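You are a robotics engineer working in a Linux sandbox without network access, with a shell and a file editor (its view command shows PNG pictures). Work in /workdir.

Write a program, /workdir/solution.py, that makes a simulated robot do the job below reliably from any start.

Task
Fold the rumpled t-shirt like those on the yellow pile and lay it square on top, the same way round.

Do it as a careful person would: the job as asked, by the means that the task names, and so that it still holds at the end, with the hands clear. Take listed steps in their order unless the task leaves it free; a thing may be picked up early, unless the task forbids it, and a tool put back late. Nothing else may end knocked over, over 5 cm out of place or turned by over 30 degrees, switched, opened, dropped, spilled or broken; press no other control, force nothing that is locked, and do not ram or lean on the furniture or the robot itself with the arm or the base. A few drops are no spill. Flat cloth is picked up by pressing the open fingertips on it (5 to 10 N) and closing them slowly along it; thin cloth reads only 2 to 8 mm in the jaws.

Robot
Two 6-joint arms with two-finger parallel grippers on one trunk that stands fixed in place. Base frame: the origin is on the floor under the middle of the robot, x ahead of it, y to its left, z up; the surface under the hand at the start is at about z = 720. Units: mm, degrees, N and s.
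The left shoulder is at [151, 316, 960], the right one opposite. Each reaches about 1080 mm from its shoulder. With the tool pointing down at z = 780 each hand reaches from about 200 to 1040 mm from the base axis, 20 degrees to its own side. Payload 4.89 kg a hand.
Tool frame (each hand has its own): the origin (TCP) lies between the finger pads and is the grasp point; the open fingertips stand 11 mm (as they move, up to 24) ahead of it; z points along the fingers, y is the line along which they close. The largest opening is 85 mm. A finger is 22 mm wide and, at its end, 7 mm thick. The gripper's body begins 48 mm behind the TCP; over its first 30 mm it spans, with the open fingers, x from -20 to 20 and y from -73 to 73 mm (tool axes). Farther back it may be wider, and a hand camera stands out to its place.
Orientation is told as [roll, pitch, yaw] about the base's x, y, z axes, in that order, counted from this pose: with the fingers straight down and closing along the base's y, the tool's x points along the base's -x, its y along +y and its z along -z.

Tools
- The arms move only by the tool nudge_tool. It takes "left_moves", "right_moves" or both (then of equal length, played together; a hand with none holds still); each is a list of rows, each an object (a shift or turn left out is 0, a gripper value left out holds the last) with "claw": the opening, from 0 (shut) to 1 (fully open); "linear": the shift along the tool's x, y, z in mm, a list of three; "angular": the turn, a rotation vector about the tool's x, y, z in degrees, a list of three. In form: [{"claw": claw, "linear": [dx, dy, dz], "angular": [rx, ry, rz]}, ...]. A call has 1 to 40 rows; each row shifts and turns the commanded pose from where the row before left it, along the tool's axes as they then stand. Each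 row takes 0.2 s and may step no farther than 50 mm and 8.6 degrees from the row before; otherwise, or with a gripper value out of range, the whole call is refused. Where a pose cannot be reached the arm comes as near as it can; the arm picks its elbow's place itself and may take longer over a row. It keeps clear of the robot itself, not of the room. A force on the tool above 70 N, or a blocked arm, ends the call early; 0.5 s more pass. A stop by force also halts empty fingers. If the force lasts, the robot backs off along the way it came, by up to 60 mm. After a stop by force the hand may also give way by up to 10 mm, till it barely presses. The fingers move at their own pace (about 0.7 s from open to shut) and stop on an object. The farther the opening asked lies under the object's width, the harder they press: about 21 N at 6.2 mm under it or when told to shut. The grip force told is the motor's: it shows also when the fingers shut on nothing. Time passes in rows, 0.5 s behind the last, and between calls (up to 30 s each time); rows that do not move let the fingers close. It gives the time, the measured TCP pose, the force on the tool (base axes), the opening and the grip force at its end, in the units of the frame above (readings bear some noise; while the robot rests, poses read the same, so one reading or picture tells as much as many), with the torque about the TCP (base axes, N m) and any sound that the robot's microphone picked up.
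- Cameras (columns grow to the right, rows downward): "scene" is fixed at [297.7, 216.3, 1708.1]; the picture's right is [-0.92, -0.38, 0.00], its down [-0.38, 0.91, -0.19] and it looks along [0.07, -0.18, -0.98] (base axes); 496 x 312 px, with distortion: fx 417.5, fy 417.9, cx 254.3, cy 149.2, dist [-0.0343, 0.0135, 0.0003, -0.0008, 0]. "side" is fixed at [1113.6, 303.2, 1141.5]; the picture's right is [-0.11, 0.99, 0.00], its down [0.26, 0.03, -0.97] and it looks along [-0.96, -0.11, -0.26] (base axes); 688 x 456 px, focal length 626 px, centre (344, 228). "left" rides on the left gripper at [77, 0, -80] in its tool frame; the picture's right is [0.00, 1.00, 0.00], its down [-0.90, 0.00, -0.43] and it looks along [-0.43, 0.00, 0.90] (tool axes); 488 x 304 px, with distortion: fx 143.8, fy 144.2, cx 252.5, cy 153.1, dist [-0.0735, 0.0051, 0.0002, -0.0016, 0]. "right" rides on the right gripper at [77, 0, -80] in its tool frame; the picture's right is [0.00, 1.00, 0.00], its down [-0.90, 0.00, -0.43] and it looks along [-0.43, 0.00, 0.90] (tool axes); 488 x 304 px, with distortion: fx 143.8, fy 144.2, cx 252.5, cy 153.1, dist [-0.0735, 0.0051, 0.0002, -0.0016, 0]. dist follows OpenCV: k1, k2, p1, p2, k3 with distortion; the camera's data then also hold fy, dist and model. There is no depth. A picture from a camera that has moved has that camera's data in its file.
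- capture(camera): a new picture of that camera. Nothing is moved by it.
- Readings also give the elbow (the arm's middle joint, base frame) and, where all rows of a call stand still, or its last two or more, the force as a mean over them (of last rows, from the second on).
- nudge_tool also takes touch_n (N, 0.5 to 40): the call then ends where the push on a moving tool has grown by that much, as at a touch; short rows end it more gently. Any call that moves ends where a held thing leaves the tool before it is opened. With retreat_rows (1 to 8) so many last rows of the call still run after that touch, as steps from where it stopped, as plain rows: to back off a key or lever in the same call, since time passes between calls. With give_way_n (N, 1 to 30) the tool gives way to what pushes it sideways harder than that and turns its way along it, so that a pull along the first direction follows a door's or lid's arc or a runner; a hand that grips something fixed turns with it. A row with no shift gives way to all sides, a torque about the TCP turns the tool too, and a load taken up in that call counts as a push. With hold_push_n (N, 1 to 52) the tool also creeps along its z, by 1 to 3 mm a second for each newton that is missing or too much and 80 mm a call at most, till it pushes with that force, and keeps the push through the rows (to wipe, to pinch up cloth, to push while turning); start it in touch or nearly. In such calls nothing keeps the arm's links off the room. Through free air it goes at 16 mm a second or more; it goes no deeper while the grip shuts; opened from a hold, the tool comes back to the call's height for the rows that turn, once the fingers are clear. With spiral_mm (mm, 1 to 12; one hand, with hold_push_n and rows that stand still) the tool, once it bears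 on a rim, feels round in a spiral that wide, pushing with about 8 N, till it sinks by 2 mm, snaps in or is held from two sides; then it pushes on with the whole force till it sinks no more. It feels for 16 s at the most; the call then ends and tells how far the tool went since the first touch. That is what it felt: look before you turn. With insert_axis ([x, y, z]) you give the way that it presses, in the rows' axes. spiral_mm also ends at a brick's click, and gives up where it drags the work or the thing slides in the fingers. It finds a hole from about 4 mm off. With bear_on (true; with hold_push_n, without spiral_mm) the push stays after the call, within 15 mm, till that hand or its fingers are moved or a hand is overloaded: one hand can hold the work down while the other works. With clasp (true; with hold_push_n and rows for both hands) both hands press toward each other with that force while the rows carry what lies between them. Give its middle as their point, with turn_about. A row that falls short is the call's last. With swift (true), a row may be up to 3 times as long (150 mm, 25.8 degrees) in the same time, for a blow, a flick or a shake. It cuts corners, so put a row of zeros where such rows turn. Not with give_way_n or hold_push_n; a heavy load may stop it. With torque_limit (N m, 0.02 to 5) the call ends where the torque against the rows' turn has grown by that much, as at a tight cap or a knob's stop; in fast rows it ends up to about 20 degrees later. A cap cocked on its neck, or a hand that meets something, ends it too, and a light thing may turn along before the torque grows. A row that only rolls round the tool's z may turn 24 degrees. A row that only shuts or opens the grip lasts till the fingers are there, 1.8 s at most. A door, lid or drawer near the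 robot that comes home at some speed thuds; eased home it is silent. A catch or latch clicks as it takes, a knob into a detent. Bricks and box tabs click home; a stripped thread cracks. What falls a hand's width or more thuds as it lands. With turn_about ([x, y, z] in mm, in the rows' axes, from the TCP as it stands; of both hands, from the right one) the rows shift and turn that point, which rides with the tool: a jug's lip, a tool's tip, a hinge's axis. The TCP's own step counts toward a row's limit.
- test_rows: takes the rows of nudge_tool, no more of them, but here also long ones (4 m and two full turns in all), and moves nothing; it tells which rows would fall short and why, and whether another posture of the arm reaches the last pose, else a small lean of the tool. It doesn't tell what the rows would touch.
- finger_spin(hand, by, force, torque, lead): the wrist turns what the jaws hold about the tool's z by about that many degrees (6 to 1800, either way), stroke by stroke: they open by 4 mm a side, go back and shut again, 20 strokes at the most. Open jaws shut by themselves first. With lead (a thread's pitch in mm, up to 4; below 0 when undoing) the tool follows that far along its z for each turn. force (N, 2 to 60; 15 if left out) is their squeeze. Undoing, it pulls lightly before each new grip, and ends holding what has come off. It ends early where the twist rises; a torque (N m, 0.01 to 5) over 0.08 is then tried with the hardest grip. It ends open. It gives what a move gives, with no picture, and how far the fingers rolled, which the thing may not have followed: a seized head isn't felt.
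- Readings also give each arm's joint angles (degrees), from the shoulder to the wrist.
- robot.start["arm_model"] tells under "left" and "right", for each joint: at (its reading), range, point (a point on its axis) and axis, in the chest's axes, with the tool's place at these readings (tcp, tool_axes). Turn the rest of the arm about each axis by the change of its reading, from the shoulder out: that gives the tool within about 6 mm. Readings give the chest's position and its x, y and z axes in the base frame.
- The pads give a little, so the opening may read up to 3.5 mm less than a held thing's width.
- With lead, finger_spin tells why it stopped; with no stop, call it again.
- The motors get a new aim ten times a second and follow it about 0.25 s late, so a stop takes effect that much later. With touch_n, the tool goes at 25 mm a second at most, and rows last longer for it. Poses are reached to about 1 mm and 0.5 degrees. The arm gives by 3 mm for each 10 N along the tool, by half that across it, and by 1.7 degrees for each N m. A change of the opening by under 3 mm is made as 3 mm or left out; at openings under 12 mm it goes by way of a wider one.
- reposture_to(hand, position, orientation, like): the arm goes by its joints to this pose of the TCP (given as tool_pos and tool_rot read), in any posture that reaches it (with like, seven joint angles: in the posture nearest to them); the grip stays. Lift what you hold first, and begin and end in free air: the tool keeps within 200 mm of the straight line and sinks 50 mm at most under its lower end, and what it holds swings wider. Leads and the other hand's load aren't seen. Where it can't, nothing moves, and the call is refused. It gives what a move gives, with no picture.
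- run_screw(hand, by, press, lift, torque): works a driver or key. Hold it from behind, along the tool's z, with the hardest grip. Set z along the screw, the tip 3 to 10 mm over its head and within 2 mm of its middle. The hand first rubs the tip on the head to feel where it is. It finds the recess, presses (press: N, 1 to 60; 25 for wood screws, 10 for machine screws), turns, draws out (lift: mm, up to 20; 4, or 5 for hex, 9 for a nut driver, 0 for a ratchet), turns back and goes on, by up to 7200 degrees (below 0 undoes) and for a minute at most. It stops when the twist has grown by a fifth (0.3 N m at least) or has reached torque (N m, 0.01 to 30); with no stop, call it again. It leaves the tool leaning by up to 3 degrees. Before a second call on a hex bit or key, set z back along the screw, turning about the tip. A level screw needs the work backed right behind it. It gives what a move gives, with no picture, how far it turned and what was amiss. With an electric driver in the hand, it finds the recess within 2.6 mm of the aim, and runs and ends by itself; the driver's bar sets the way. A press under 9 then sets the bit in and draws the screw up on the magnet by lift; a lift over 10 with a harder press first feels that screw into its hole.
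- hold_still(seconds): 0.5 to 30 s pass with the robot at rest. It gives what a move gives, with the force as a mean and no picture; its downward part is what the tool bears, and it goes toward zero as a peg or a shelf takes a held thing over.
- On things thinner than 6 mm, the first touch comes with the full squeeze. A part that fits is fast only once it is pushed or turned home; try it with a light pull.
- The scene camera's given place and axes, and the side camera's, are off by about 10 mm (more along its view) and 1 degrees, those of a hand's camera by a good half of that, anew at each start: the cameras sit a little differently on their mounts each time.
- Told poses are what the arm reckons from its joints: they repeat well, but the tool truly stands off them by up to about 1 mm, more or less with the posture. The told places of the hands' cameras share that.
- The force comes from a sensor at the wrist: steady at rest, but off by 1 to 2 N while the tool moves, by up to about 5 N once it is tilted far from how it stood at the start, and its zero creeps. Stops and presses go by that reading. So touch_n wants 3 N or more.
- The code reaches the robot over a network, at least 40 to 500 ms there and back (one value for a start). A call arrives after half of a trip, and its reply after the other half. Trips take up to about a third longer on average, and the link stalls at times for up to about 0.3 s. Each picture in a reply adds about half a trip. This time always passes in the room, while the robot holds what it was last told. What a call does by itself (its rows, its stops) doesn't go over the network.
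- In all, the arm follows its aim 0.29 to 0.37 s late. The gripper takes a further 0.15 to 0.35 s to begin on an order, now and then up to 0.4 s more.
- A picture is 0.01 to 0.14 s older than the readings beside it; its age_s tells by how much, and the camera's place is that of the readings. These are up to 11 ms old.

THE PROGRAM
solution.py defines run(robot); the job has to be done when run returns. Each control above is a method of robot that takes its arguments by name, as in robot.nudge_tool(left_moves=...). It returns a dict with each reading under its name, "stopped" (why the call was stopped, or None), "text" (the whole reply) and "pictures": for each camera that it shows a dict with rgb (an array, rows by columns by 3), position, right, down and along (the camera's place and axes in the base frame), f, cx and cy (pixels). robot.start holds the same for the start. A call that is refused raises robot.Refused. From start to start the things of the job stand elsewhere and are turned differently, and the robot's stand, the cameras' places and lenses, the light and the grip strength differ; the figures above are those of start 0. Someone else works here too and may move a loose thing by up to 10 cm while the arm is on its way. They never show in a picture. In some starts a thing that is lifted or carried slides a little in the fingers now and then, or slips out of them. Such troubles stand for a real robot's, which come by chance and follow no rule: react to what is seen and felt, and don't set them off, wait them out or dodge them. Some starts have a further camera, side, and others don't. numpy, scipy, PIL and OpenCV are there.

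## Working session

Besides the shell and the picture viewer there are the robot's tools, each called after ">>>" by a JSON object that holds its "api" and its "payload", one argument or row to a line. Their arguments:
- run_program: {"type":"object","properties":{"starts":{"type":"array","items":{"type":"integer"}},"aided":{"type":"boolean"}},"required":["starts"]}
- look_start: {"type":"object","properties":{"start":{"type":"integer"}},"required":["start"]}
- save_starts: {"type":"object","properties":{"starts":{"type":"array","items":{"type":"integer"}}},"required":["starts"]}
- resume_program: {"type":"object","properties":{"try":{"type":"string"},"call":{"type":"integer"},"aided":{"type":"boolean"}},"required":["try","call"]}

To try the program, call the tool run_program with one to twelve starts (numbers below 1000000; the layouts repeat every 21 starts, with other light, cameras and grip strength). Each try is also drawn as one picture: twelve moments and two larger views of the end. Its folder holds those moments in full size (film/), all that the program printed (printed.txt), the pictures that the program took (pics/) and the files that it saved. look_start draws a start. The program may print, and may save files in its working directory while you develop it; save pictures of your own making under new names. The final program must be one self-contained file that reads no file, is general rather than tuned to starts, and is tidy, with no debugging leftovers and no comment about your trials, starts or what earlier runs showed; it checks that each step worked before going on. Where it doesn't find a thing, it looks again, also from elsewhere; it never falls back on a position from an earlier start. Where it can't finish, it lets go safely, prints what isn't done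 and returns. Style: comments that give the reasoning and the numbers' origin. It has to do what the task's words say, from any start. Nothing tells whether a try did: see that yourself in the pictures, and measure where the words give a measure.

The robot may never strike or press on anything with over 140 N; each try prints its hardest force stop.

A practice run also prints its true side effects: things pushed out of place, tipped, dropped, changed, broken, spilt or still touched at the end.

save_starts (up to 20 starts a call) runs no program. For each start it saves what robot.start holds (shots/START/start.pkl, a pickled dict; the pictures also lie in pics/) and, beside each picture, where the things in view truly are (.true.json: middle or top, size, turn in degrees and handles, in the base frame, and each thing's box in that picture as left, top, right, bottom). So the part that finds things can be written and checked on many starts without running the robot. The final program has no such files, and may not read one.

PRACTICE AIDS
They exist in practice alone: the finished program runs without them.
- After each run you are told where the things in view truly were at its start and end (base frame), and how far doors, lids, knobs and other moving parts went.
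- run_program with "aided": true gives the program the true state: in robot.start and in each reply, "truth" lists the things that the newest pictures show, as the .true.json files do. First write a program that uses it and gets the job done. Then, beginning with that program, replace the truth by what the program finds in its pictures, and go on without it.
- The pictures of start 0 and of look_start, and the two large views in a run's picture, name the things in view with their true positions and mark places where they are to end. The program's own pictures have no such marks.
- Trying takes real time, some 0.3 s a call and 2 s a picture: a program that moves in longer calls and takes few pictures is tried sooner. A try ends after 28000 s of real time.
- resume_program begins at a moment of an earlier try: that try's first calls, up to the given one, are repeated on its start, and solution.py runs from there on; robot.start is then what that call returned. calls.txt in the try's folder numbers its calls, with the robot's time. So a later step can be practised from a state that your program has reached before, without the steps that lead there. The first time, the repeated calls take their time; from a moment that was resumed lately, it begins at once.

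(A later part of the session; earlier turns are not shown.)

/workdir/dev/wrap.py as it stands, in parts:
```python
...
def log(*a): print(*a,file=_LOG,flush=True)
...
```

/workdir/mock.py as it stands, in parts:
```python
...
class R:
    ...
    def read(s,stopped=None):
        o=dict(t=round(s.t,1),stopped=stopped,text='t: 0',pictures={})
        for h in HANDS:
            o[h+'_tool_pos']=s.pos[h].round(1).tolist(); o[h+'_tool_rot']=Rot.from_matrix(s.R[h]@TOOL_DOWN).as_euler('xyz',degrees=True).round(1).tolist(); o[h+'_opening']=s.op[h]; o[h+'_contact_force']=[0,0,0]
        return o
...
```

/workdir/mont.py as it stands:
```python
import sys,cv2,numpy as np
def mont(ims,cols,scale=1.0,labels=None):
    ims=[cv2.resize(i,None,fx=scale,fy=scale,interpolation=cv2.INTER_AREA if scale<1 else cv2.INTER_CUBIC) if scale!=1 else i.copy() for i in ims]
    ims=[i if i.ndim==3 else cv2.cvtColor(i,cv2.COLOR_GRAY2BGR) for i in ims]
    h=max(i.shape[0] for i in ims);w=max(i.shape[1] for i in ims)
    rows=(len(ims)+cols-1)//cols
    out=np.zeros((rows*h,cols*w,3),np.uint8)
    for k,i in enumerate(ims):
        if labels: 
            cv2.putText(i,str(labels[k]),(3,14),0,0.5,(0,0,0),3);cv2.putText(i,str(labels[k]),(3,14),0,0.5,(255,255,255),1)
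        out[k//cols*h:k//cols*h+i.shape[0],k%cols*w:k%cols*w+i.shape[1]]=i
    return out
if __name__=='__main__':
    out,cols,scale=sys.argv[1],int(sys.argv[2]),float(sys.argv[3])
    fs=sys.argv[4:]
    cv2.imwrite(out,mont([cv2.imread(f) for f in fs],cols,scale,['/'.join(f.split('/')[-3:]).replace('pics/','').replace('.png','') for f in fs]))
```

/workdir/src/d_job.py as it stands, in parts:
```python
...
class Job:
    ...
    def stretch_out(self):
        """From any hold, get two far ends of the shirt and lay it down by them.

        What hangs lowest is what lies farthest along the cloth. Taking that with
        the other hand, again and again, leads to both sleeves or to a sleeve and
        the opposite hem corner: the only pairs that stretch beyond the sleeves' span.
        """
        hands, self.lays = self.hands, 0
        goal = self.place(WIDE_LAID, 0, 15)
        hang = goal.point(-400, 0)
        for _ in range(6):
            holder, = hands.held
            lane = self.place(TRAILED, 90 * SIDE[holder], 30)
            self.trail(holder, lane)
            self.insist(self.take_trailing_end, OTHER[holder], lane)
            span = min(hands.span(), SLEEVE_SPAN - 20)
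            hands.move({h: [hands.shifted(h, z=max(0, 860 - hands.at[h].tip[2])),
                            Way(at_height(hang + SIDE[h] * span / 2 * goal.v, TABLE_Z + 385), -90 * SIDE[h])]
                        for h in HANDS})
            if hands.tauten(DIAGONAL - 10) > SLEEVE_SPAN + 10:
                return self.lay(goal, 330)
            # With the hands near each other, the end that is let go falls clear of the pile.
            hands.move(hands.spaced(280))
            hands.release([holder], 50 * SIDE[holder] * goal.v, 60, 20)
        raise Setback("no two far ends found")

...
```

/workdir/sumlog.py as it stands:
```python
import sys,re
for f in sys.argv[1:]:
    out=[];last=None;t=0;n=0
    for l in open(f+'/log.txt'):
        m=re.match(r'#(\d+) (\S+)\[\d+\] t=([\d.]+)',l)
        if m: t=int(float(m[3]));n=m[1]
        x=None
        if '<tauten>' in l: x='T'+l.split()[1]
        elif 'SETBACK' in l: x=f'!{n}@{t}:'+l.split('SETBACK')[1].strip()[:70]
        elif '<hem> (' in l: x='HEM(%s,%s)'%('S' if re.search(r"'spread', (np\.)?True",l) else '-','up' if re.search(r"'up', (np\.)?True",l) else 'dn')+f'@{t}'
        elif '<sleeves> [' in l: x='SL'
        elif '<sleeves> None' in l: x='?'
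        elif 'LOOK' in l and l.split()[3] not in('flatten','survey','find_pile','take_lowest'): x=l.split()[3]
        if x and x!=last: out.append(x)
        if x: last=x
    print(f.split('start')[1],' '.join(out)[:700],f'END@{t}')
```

>>> {"api": "run_program", "payload": {
  "starts": [109,113,130,134,151,155,106,111,115,107,112,118],
  "aided": true
}}

```text
start 109: the program ran to its end; ended at 827 s after 255 calls; force stops 0; side effects: none; picture: runs/021_start109/film.png
truly, at the start (base frame, mm): tour t-shirt middle [527.0, -144.0, 757.0], its own corners (two of the hem, then the upper outer ends) [[612.0, -136.0, 722.0], [526.0, -172.0, 722.0], [491.0, -48.0, 721.0], [599.0, -206.0, 721.0]], the middle of its top edge [428.0, -95.0, 727.0], 17% lying open
truly, at the end (base frame, mm): tour t-shirt middle [1063.0, -61.0, 794.0], its own corners (two of the hem, then the upper outer ends) [[1013.0, 98.0, 757.0], [1185.0, -23.0, 789.0], [1125.0, -64.0, 795.0], [1026.0, -9.0, 803.0]], the middle of its top edge [1127.0, 52.0, 774.0], 33% lying open
792 the shirt does not lie square on the pile [30.0, 0.88, 0.67, 26.56, -2.81, 2.0, 23.18, -5.95, 21.13, 25.89]
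Not done: the shirt does not lie square on the pile

start 113: the program ran to its end; ended at 911 s after 282 calls; force stops 0; side effects: none; picture: runs/021_start113/film.png
truly, at the start (base frame, mm): tour t-shirt middle [467.0, -234.0, 757.0], its own corners (two of the hem, then the upper outer ends) [[548.0, -261.0, 722.0], [455.0, -259.0, 722.0], [472.0, -132.0, 721.0], [508.0, -319.0, 721.0]], the middle of its top edge [396.0, -149.0, 727.0], 17% lying open
truly, at the end (base frame, mm): tour t-shirt middle [980.0, -86.0, 794.0], its own corners (two of the hem, then the upper outer ends) [[881.0, 22.0, 794.0], [1034.0, 32.0, 788.0], [953.0, -32.0, 792.0], [1016.0, -83.0, 797.0]], the middle of its top edge [966.0, 38.0, 784.0], 29% lying open
862 None [32.0, 0.83, 0.71, 1.37, -6.72, 2.0, 2.48, 13.8, 19.39, 6.94]
The shirt lies folded on the pile.

start 130: the program ran to its end; ended at 1099 s after 350 calls; force stops 0; side effects: none; picture: runs/021_start130/film.png
truly, at the start (base frame, mm): tour t-shirt middle [527.0, -144.0, 757.0], its own corners (two of the hem, then the upper outer ends) [[612.0, -136.0, 722.0], [526.0, -172.0, 722.0], [491.0, -48.0, 721.0], [599.0, -206.0, 721.0]], the middle of its top edge [428.0, -95.0, 727.0], 17% lying open
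truly, at the end (base frame, mm): tour t-shirt middle [558.0, -29.0, 748.0], its own corners (two of the hem, then the upper outer ends) [[490.0, -98.0, 739.0], [537.0, -149.0, 753.0], [463.0, -14.0, 721.0], [605.0, 132.0, 726.0]], the middle of its top edge [544.0, 3.0, 722.0], 24% lying open
Not done: no two far ends found

start 134: the program ran to its end; ended at 594 s after 186 calls; force stops 0; side effects: none; picture: runs/021_start134/film.png
truly, at the start (base frame, mm): tour t-shirt middle [467.0, -234.0, 757.0], its own corners (two of the hem, then the upper outer ends) [[548.0, -261.0, 722.0], [455.0, -259.0, 722.0], [472.0, -132.0, 721.0], [508.0, -319.0, 721.0]], the middle of its top edge [396.0, -149.0, 727.0], 17% lying open
truly, at the end (base frame, mm): tour t-shirt middle [973.0, -83.0, 796.0], its own corners (two of the hem, then the upper outer ends) [[896.0, 21.0, 786.0], [1065.0, 28.0, 786.0], [994.0, -50.0, 787.0], [999.0, -78.0, 797.0]], the middle of its top edge [934.0, 48.0, 779.0], 30% lying open
564 the shirt does not lie square on the pile [30.0, 0.87, 0.75, 16.84, 11.66, 6.0, 12.26, 2.3, 11.69, 16.45]
Not done: the shirt does not lie square on the pile

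start 151: the program ran to its end; ended at 1042 s after 322 calls; force stops 0; side effects: none; picture: runs/021_start151/film.png
truly, at the start (base frame, mm): tour t-shirt middle [527.0, -144.0, 757.0], its own corners (two of the hem, then the upper outer ends) [[612.0, -136.0, 722.0], [526.0, -172.0, 722.0], [491.0, -48.0, 721.0], [599.0, -206.0, 721.0]], the middle of its top edge [428.0, -95.0, 727.0], 17% lying open
truly, at the end (base frame, mm): tour t-shirt middle [1065.0, -70.0, 792.0], its own corners (two of the hem, then the upper outer ends) [[972.0, 58.0, 729.0], [1176.0, 12.0, 786.0], [1072.0, -29.0, 797.0], [1115.0, -64.0, 792.0]], the middle of its top edge [1117.0, 51.0, 779.0], 31% lying open
989 the shirt does not lie square on the pile [36.0, 0.93, 0.75, 16.63, -6.15, 6.0, 22.62, 1.32, 25.98, 16.33]
Not done: the shirt does not lie square on the pile

start 155: the program ran to its end; ended at 958 s after 318 calls; force stops 0; side effects: none; picture: runs/021_start155/film.png
truly, at the start (base frame, mm): tour t-shirt middle [467.0, -234.0, 757.0], its own corners (two of the hem, then the upper outer ends) [[548.0, -261.0, 722.0], [455.0, -259.0, 722.0], [472.0, -132.0, 721.0], [508.0, -319.0, 721.0]], the middle of its top edge [396.0, -149.0, 727.0], 17% lying open
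truly, at the end (base frame, mm): tour t-shirt middle [590.0, -43.0, 753.0], its own corners (two of the hem, then the upper outer ends) [[557.0, -148.0, 722.0], [615.0, -141.0, 722.0], [537.0, -42.0, 776.0], [521.0, 4.0, 721.0]], the middle of its top edge [572.0, 39.0, 723.0], 18% lying open
Not done: no two far ends found

start 106: the program ran to its end; ended at 891 s after 275 calls; force stops 0; side effects: none; picture: runs/021_start106/film.png
truly, at the start (base frame, mm): tour t-shirt middle [443.0, 213.0, 757.0], its own corners (two of the hem, then the upper outer ends) [[469.0, 132.0, 722.0], [416.0, 208.0, 722.0], [530.0, 268.0, 721.0], [398.0, 129.0, 721.0]], the middle of its top edge [471.0, 320.0, 727.0], 17% lying open
truly, at the end (base frame, mm): tour t-shirt middle [474.0, -338.0, 795.0], its own corners (two of the hem, then the upper outer ends) [[586.0, -301.0, 790.0], [595.0, -408.0, 792.0], [515.0, -302.0, 812.0], [490.0, -372.0, 789.0]], the middle of its top edge [599.0, -336.0, 784.0], 27% lying open; folded tour t-shirt middle [482.0, -341.0, 772.0], turned -91.0 degrees; folded tour t-shirt middle [480.0, -341.0, 751.0], turned -90.0 degrees; folded tour t-shirt middle [486.0, -349.0, 730.0], turned -93.0 degrees
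333 None [38.0, 0.88, 0.73, 22.4, 4.18, 4.0, 16.63, 2.03, 11.71, 1.29]
881 None [34.0, 0.88, 0.71, 14.77, -4.89, 8.0, 10.87, 9.8, 4.05, -0.61]
The shirt lies folded on the pile.

start 111: the program ran to its end; ended at 712 s after 237 calls; force stops 0; side effects: none; picture: runs/021_start111/film.png
truly, at the start (base frame, mm): tour t-shirt middle [413.0, 205.0, 757.0], its own corners (two of the hem, then the upper outer ends) [[370.0, 131.0, 722.0], [391.0, 222.0, 722.0], [512.0, 179.0, 721.0], [321.0, 182.0, 721.0]], the middle of its top edge [510.0, 258.0, 727.0], 17% lying open; folded tour t-shirt middle [467.0, -296.0, 772.0], turned -92.0 degrees; folded tour t-shirt middle [464.0, -297.0, 751.0], turned -91.0 degrees; folded tour t-shirt middle [470.0, -305.0, 730.0], turned -94.0 degrees
truly, at the end (base frame, mm): tour t-shirt middle [462.0, -310.0, 795.0], its own corners (two of the hem, then the upper outer ends) [[572.0, -222.0, 797.0], [570.0, -348.0, 789.0], [509.0, -374.0, 800.0], [499.0, -217.0, 800.0]], the middle of its top edge [590.0, -336.0, 783.0], 29% lying open; folded tour t-shirt middle [470.0, -307.0, 772.0], turned -86.0 degrees; folded tour t-shirt middle [465.0, -297.0, 751.0], turned -91.0 degrees; folded tour t-shirt middle [470.0, -305.0, 730.0], turned -94.0 degrees
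314 None [32.0, 0.95, 0.79, 22.84, -21.48, 0.0, 10.24, 1.6, -3.29, 11.74]
705 the shirt does not lie square on the pile [32.0, 0.95, 0.78, 17.72, -30.15, -6.0, 8.82, 5.47, 7.24, 8.91]
Not done: the shirt does not lie square on the pile

start 115: the program ran to its end; ended at 523 s after 190 calls; force stops 0; side effects: none; picture: runs/021_start115/film.png
truly, at the start (base frame, mm): tour t-shirt middle [363.0, 360.0, 757.0], its own corners (two of the hem, then the upper outer ends) [[332.0, 282.0, 722.0], [339.0, 374.0, 722.0], [465.0, 349.0, 721.0], [276.0, 325.0, 721.0]], the middle of its top edge [453.0, 426.0, 727.0], 17% lying open; folded tour t-shirt middle [417.0, -288.0, 772.0], turned -90.0 degrees; folded tour t-shirt middle [416.0, -288.0, 751.0], turned -89.0 degrees; folded tour t-shirt middle [421.0, -295.0, 730.0], turned -92.0 degrees
truly, at the end (base frame, mm): tour t-shirt middle [414.0, -287.0, 795.0], its own corners (two of the hem, then the upper outer ends) [[522.0, -236.0, 784.0], [511.0, -362.0, 789.0], [459.0, -300.0, 789.0], [418.0, -242.0, 805.0]], the middle of its top edge [544.0, -302.0, 773.0], 28% lying open; folded tour t-shirt middle [417.0, -288.0, 772.0], turned -90.0 degrees; folded tour t-shirt middle [416.0, -288.0, 751.0], turned -89.0 degrees; folded tour t-shirt middle [421.0, -295.0, 730.0], turned -92.0 degrees
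300 None [34.0, 0.93, 0.79, 23.37, 0.17, 6.0, 9.56, -2.43, 18.75, 4.48]
516 None [32.0, 0.96, 0.77, 24.71, -7.89, -4.0, 13.15, 2.35, 8.51, 4.81]
The shirt lies folded on the pile.

start 107: the program ran to its end; ended at 359 s after 127 calls; force stops 0; side effects: none; picture: runs/021_start107/film.png
truly, at the start (base frame, mm): tour t-shirt middle [391.0, 261.0, 757.0], its own corners (two of the hem, then the upper outer ends) [[372.0, 179.0, 722.0], [365.0, 272.0, 722.0], [494.0, 265.0, 721.0], [310.0, 213.0, 721.0]], the middle of its top edge [469.0, 340.0, 727.0], 17% lying open
truly, at the end (base frame, mm): tour t-shirt middle [487.0, -317.0, 795.0], its own corners (two of the hem, then the upper outer ends) [[582.0, -219.0, 791.0], [594.0, -367.0, 789.0], [502.0, -309.0, 796.0], [530.0, -320.0, 788.0]], the middle of its top edge [611.0, -307.0, 784.0], 28% lying open; folded tour t-shirt middle [483.0, -317.0, 772.0], turned -82.0 degrees; folded tour t-shirt middle [484.0, -311.0, 751.0], turned -80.0 degrees; folded tour t-shirt middle [491.0, -316.0, 730.0], turned -83.0 degrees
352 None [34.0, 0.93, 0.73, 26.92, -15.22, 0.0, 17.17, -2.91, 10.41, 8.76]
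The shirt lies folded on the pile.

start 112: the program ran to its end; ended at 333 s after 115 calls; force stops 0; side effects: none; picture: runs/021_start112/film.png
truly, at the start (base frame, mm): tour t-shirt middle [353.0, 209.0, 757.0], its own corners (two of the hem, then the upper outer ends) [[331.0, 127.0, 722.0], [327.0, 220.0, 722.0], [456.0, 209.0, 721.0], [270.0, 163.0, 721.0]], the middle of its top edge [434.0, 284.0, 727.0], 17% lying open
truly, at the end (base frame, mm): tour t-shirt middle [440.0, -353.0, 795.0], its own corners (two of the hem, then the upper outer ends) [[554.0, -384.0, 793.0], [525.0, -451.0, 791.0], [474.0, -342.0, 794.0], [442.0, -390.0, 790.0]], the middle of its top edge [541.0, -424.0, 789.0], 25% lying open; folded tour t-shirt middle [457.0, -363.0, 772.0], turned -121.0 degrees; folded tour t-shirt middle [454.0, -358.0, 751.0], turned -120.0 degrees; folded tour t-shirt middle [457.0, -366.0, 730.0], turned -123.0 degrees
325 None [36.0, 0.87, 0.68, 1.46, -10.06, 2.0, 0.1, 12.69, -5.0, -3.63]
The shirt lies folded on the pile.

start 118: the program ran to its end; ended at 884 s after 297 calls; force stops 0; side effects: none; picture: runs/021_start118/film.png
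truly, at the start (base frame, mm): tour t-shirt middle [400.0, 193.0, 757.0], its own corners (two of the hem, then the upper outer ends) [[412.0, 109.0, 722.0], [372.0, 194.0, 722.0], [495.0, 233.0, 721.0], [342.0, 119.0, 721.0]], the middle of its top edge [446.0, 295.0, 727.0], 17% lying open; folded tour t-shirt middle [501.0, -318.0, 772.0], turned -115.0 degrees; folded tour t-shirt middle [498.0, -316.0, 751.0], turned -114.0 degrees
truly, at the end (base frame, mm): tour t-shirt middle [492.0, -319.0, 795.0], its own corners (two of the hem, then the upper outer ends) [[606.0, -322.0, 796.0], [573.0, -424.0, 786.0], [561.0, -321.0, 788.0], [504.0, -333.0, 787.0]], the middle of its top edge [605.0, -378.0, 783.0], 28% lying open; folded tour t-shirt middle [501.0, -318.0, 772.0], turned -115.0 degrees; folded tour t-shirt middle [498.0, -316.0, 751.0], turned -114.0 degrees; folded tour t-shirt middle [501.0, -321.0, 730.0], turned -116.0 degrees
877 None [32.0, 0.92, 0.71, 15.91, -19.07, 2.0, 13.67, 7.84, -4.13, 10.65]
The shirt lies folded on the pile.
```

```bash
cd /workdir; python3 sumlog.py runs/021_* | sed 's/take_trailing_end //g; s/stopped in row [0-9]* //g' | cut -c1-900
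```

```text
106 ? T409 T521 T554 SL T525 HEM(-,up)@192 T345 HEM(S,dn)@220 fold_side fold_in_half check_pile stack fault_on_pile pile_outline T383 T518 T539 T284 T286 T296 T548 ? T527 HEM(-,dn)@686 T346 HEM(S,up)@722 T352 HEM(S,dn)@758 fold_side fold_in_half check_pile stack fault_on_pile scan END@891
107 ? T438 T490 T474 T560 SL T514 HEM(-,up)@216 T352 HEM(S,dn)@243 fold_side fold_in_half check_pile stack fault_on_pile scan END@358
109 ? T451 T551 SL T446 HEM(-,up)@154 T341 HEM(S,up)@185 T339 HEM(S,up)@221 T352 HEM(S,dn)@255 fold_side fold_in_half check_pile stack !121@378:(right hand): the held thing left the tool; the comma attempt pile_outline !146@463:(right hand): the held thing left the tool; the comma TSETBACK !146@463:(right hand): the held thing left the tool; the comma T564 SL T524 HEM(-,up)@533 !172@548:(right hand): the held thing left the tool; the comma T564 SL T524 HEM(-,up)@621 T352 HEM(S,dn)@650 fold_side fold_in_half check_pile stack fault_on_pile pi END@827
111 ? T456 T564 SL T524 HEM(-,dn)@137 T348 HEM(S,up)@170 T341 HEM(S,dn)@202 fold_side fold_in_half check_pile stack fault_on_pile pile_outline T372 !129@391:the cloth has left a hand TSETBACK !129@391:the cloth has left a hand T492 T498 T507 T536 T353 HEM(-,dn)@562 T342 HEM(S,dn)@595 fold_side fold_in_half check_pile stack fault_on_pile scan END@712
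112 ? T463 T503 T538 HEM(-,dn)@147 T349 HEM(S,up)@183 T344 HEM(S,dn)@212 fold_side fold_in_half check_pile stack fault_on_pile scan END@332
113 ? T479 T452 !47@138:(left hand): the held thing left the tool; the comman T460 T481 T540 T330 T461 T456 T550 ? T532 T289 T436 T502 T551 T343 HEM(S,up)@655 T340 HEM(S,up)@691 T351 HEM(S,dn)@723 fold_side fold_in_half check_pile stack fault_on_pile pile_outline END@910
115 ? T445 T540 HEM(-,up)@107 T350 HEM(S,up)@133 T342 HEM(S,up)@167 T351 HEM(S,dn)@195 fold_side fold_in_half check_pile stack fault_on_pile pile_outline T386 T563 T335 HEM(S,dn)@421 fold_side fold_in_half check_pile stack fault_on_pile scan END@522
118 ? T449 T483 T534 HEM(-,dn)@144 T340 HEM(S,up)@177 T350 HEM(S,dn)@210 fold_side fold_in_half !88@256:the sides are not folded to the pile's width T412 T477 T484 !126@370:(right hand): the held thing left the tool; the comma ? T524 T462 T526 T289 T316 HEM(S,dn)@571 fold_side !197@593:the first side is not folded straight T429 T495 T565 SL T525 HEM(-,up)@741 T348 HEM(S,dn)@771 fold_side fold_in_half check_pile stack fault_on_pile scan END@883
130 ? T516 T503 T522 T513 T511 T514 !81@220:no two far ends found T536 T341 HEM(-,dn)@299 T337 HEM(-,dn)@334 T347 HEM(-,dn)@367 T352 HEM(-,dn)@399 T350 HEM(-,dn)@430 T352 HEM(-,dn)@462 T345 HEM(-,dn)@496 !177@536:the cloth has left a hand TSETBACK !177@536:the cloth has left a hand T488 T533 SL T434 T328 HEM(-,up)@681 T344 HEM(-,up)@720 T347 HEM(-,dn)@747 T345 HEM(-,dn)@779 T348 HEM(-,dn)@811 T349 HEM(-,dn)@842 !283@878:(left hand): the held thing left the tool; the comman TSETBACK !2 END@1099
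134 ? T470 T480 T477 T474 T495 T538 T326 T310 HEM(S,up)@355 T305 HEM(S,up)@396 T315 HEM(S,dn)@428 fold_side fold_in_half check_pile stack fault_on_pile pile_outline END@594
151 ? T476 T446 T455 T444 T445 T484 !81@248:no two far ends found T479 T492 T510 T552 T325 HEM(-,up)@423 T324 HEM(S,up)@460 T341 HEM(S,dn)@494 fold_side fold_in_half check_pile stack !193@609:(right hand): the held thing left the tool; the comma attempt pile_outline T330 T522 T554 SL T524 HEM(-,up)@808 T354 HEM(S,dn)@840 fold_side fold_in_half check_pile stack fault_on_pile pile_outline END@1041
155 ? T464 T510 T541 SL T453 T310 T318 T456 T512 T522 T494 T500 !151@439:(right hand): the held thing left the tool; the comma TSETBACK !151@439:(right hand): the held thing left the tool; the comma T492 T498 !180@532:(right hand): the held thing left the tool; the comma TSETBACK !180@532:(right hand): the held thing left the tool; the comma !189@565:the cloth has left a hand TSETBACK !189@565:the c END@957
```

```bash
cd /workdir; python3 v.py tmp/a.png 6 0.8 z $(ls runs/021_start130/look_*_flatten_*.pkl | tail -18)
```

```text
(no output)
```

View /workdir/tmp/a.png

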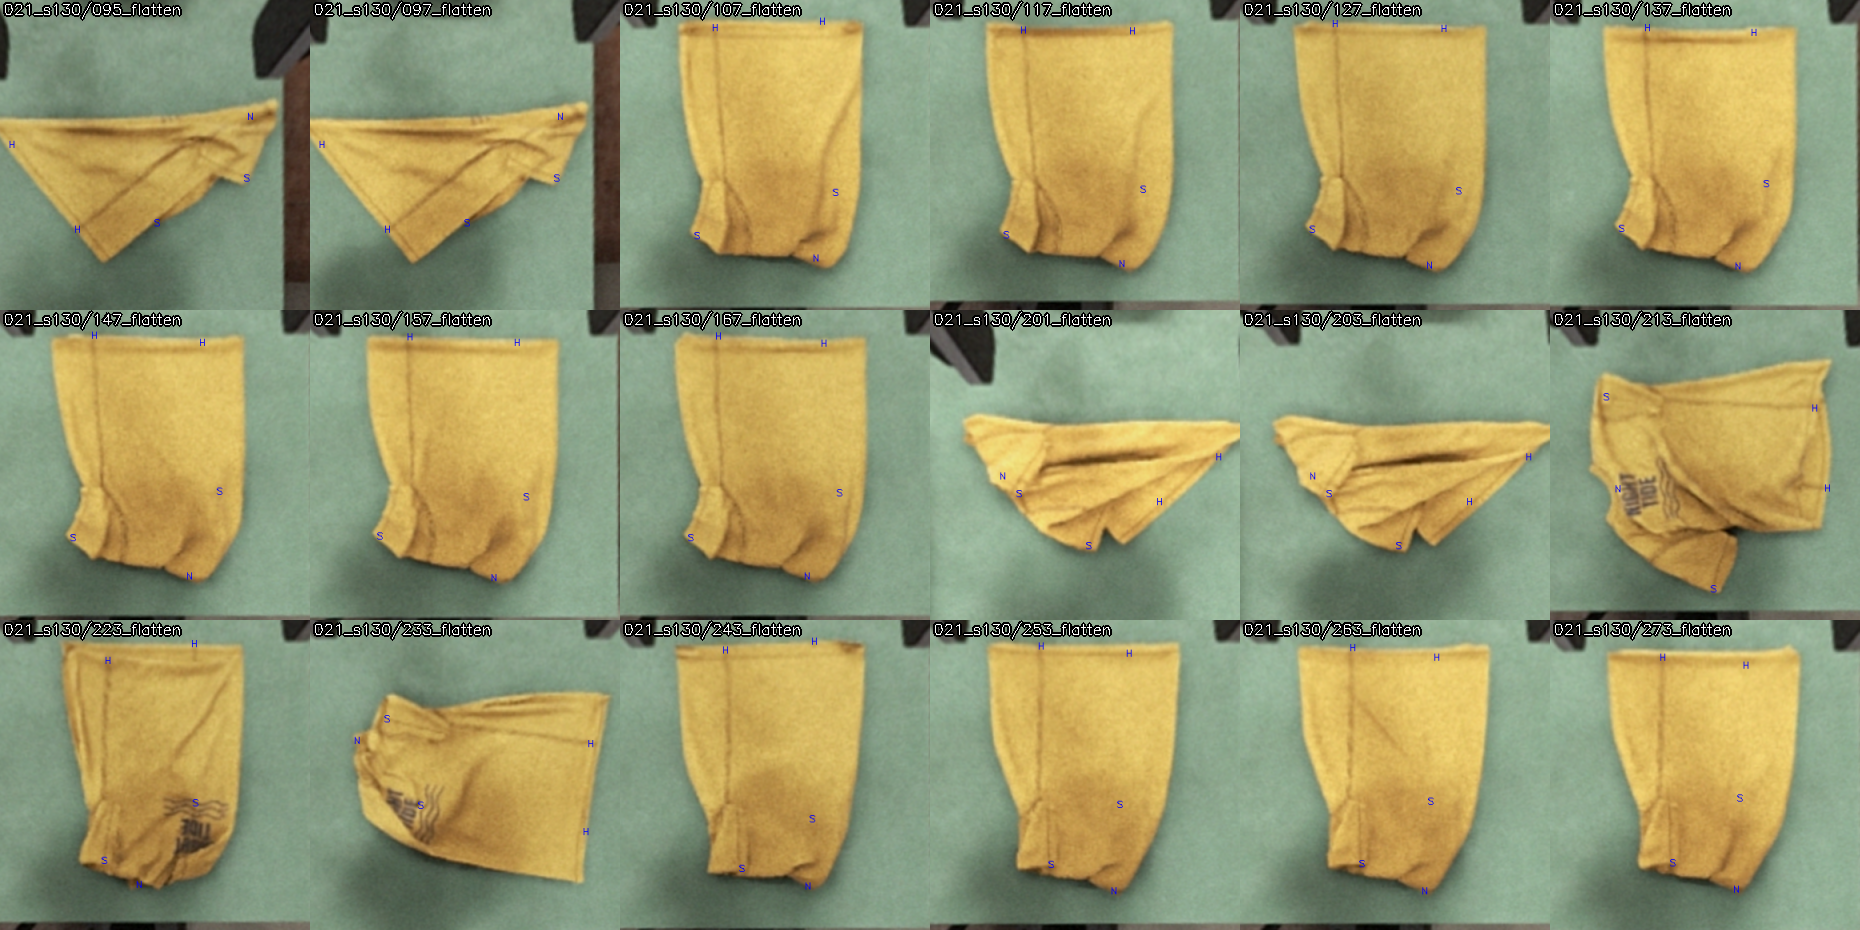

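```bash
cd /workdir; cat > t_seq.py <<'E'
# states that followed/preceded decisions: prints look files where hem_corners fired, and the next look
import sys,re,glob
pat=sys.argv[1]
for d in sys.argv[2:]:
    L=open(d+'/log.txt').read().split('\n'); looks=[(i,int(l[1:].split()[0])) for i,l in enumerate(L) if re.match(r'#\d+ LOOK \w+ flatten',l)]
    out=[]
    for i,l in enumerate(L):
        if re.match(pat,l):
            a=[n for k,n in looks if k<i][-1]; b=[n for k,n in looks if k>i][:1]
            for n in [a]+b:
                f=glob.glob(f'{d}/look_{n:03d}_*')[0]
                out.append(f)
    print(*out)
E
python3 v.py tmp/a.png 8 0.6 z $(python3 t_seq.py '  <hem_corners> \[' runs/021_* runs/019_*)
```

```text
(no output)
```

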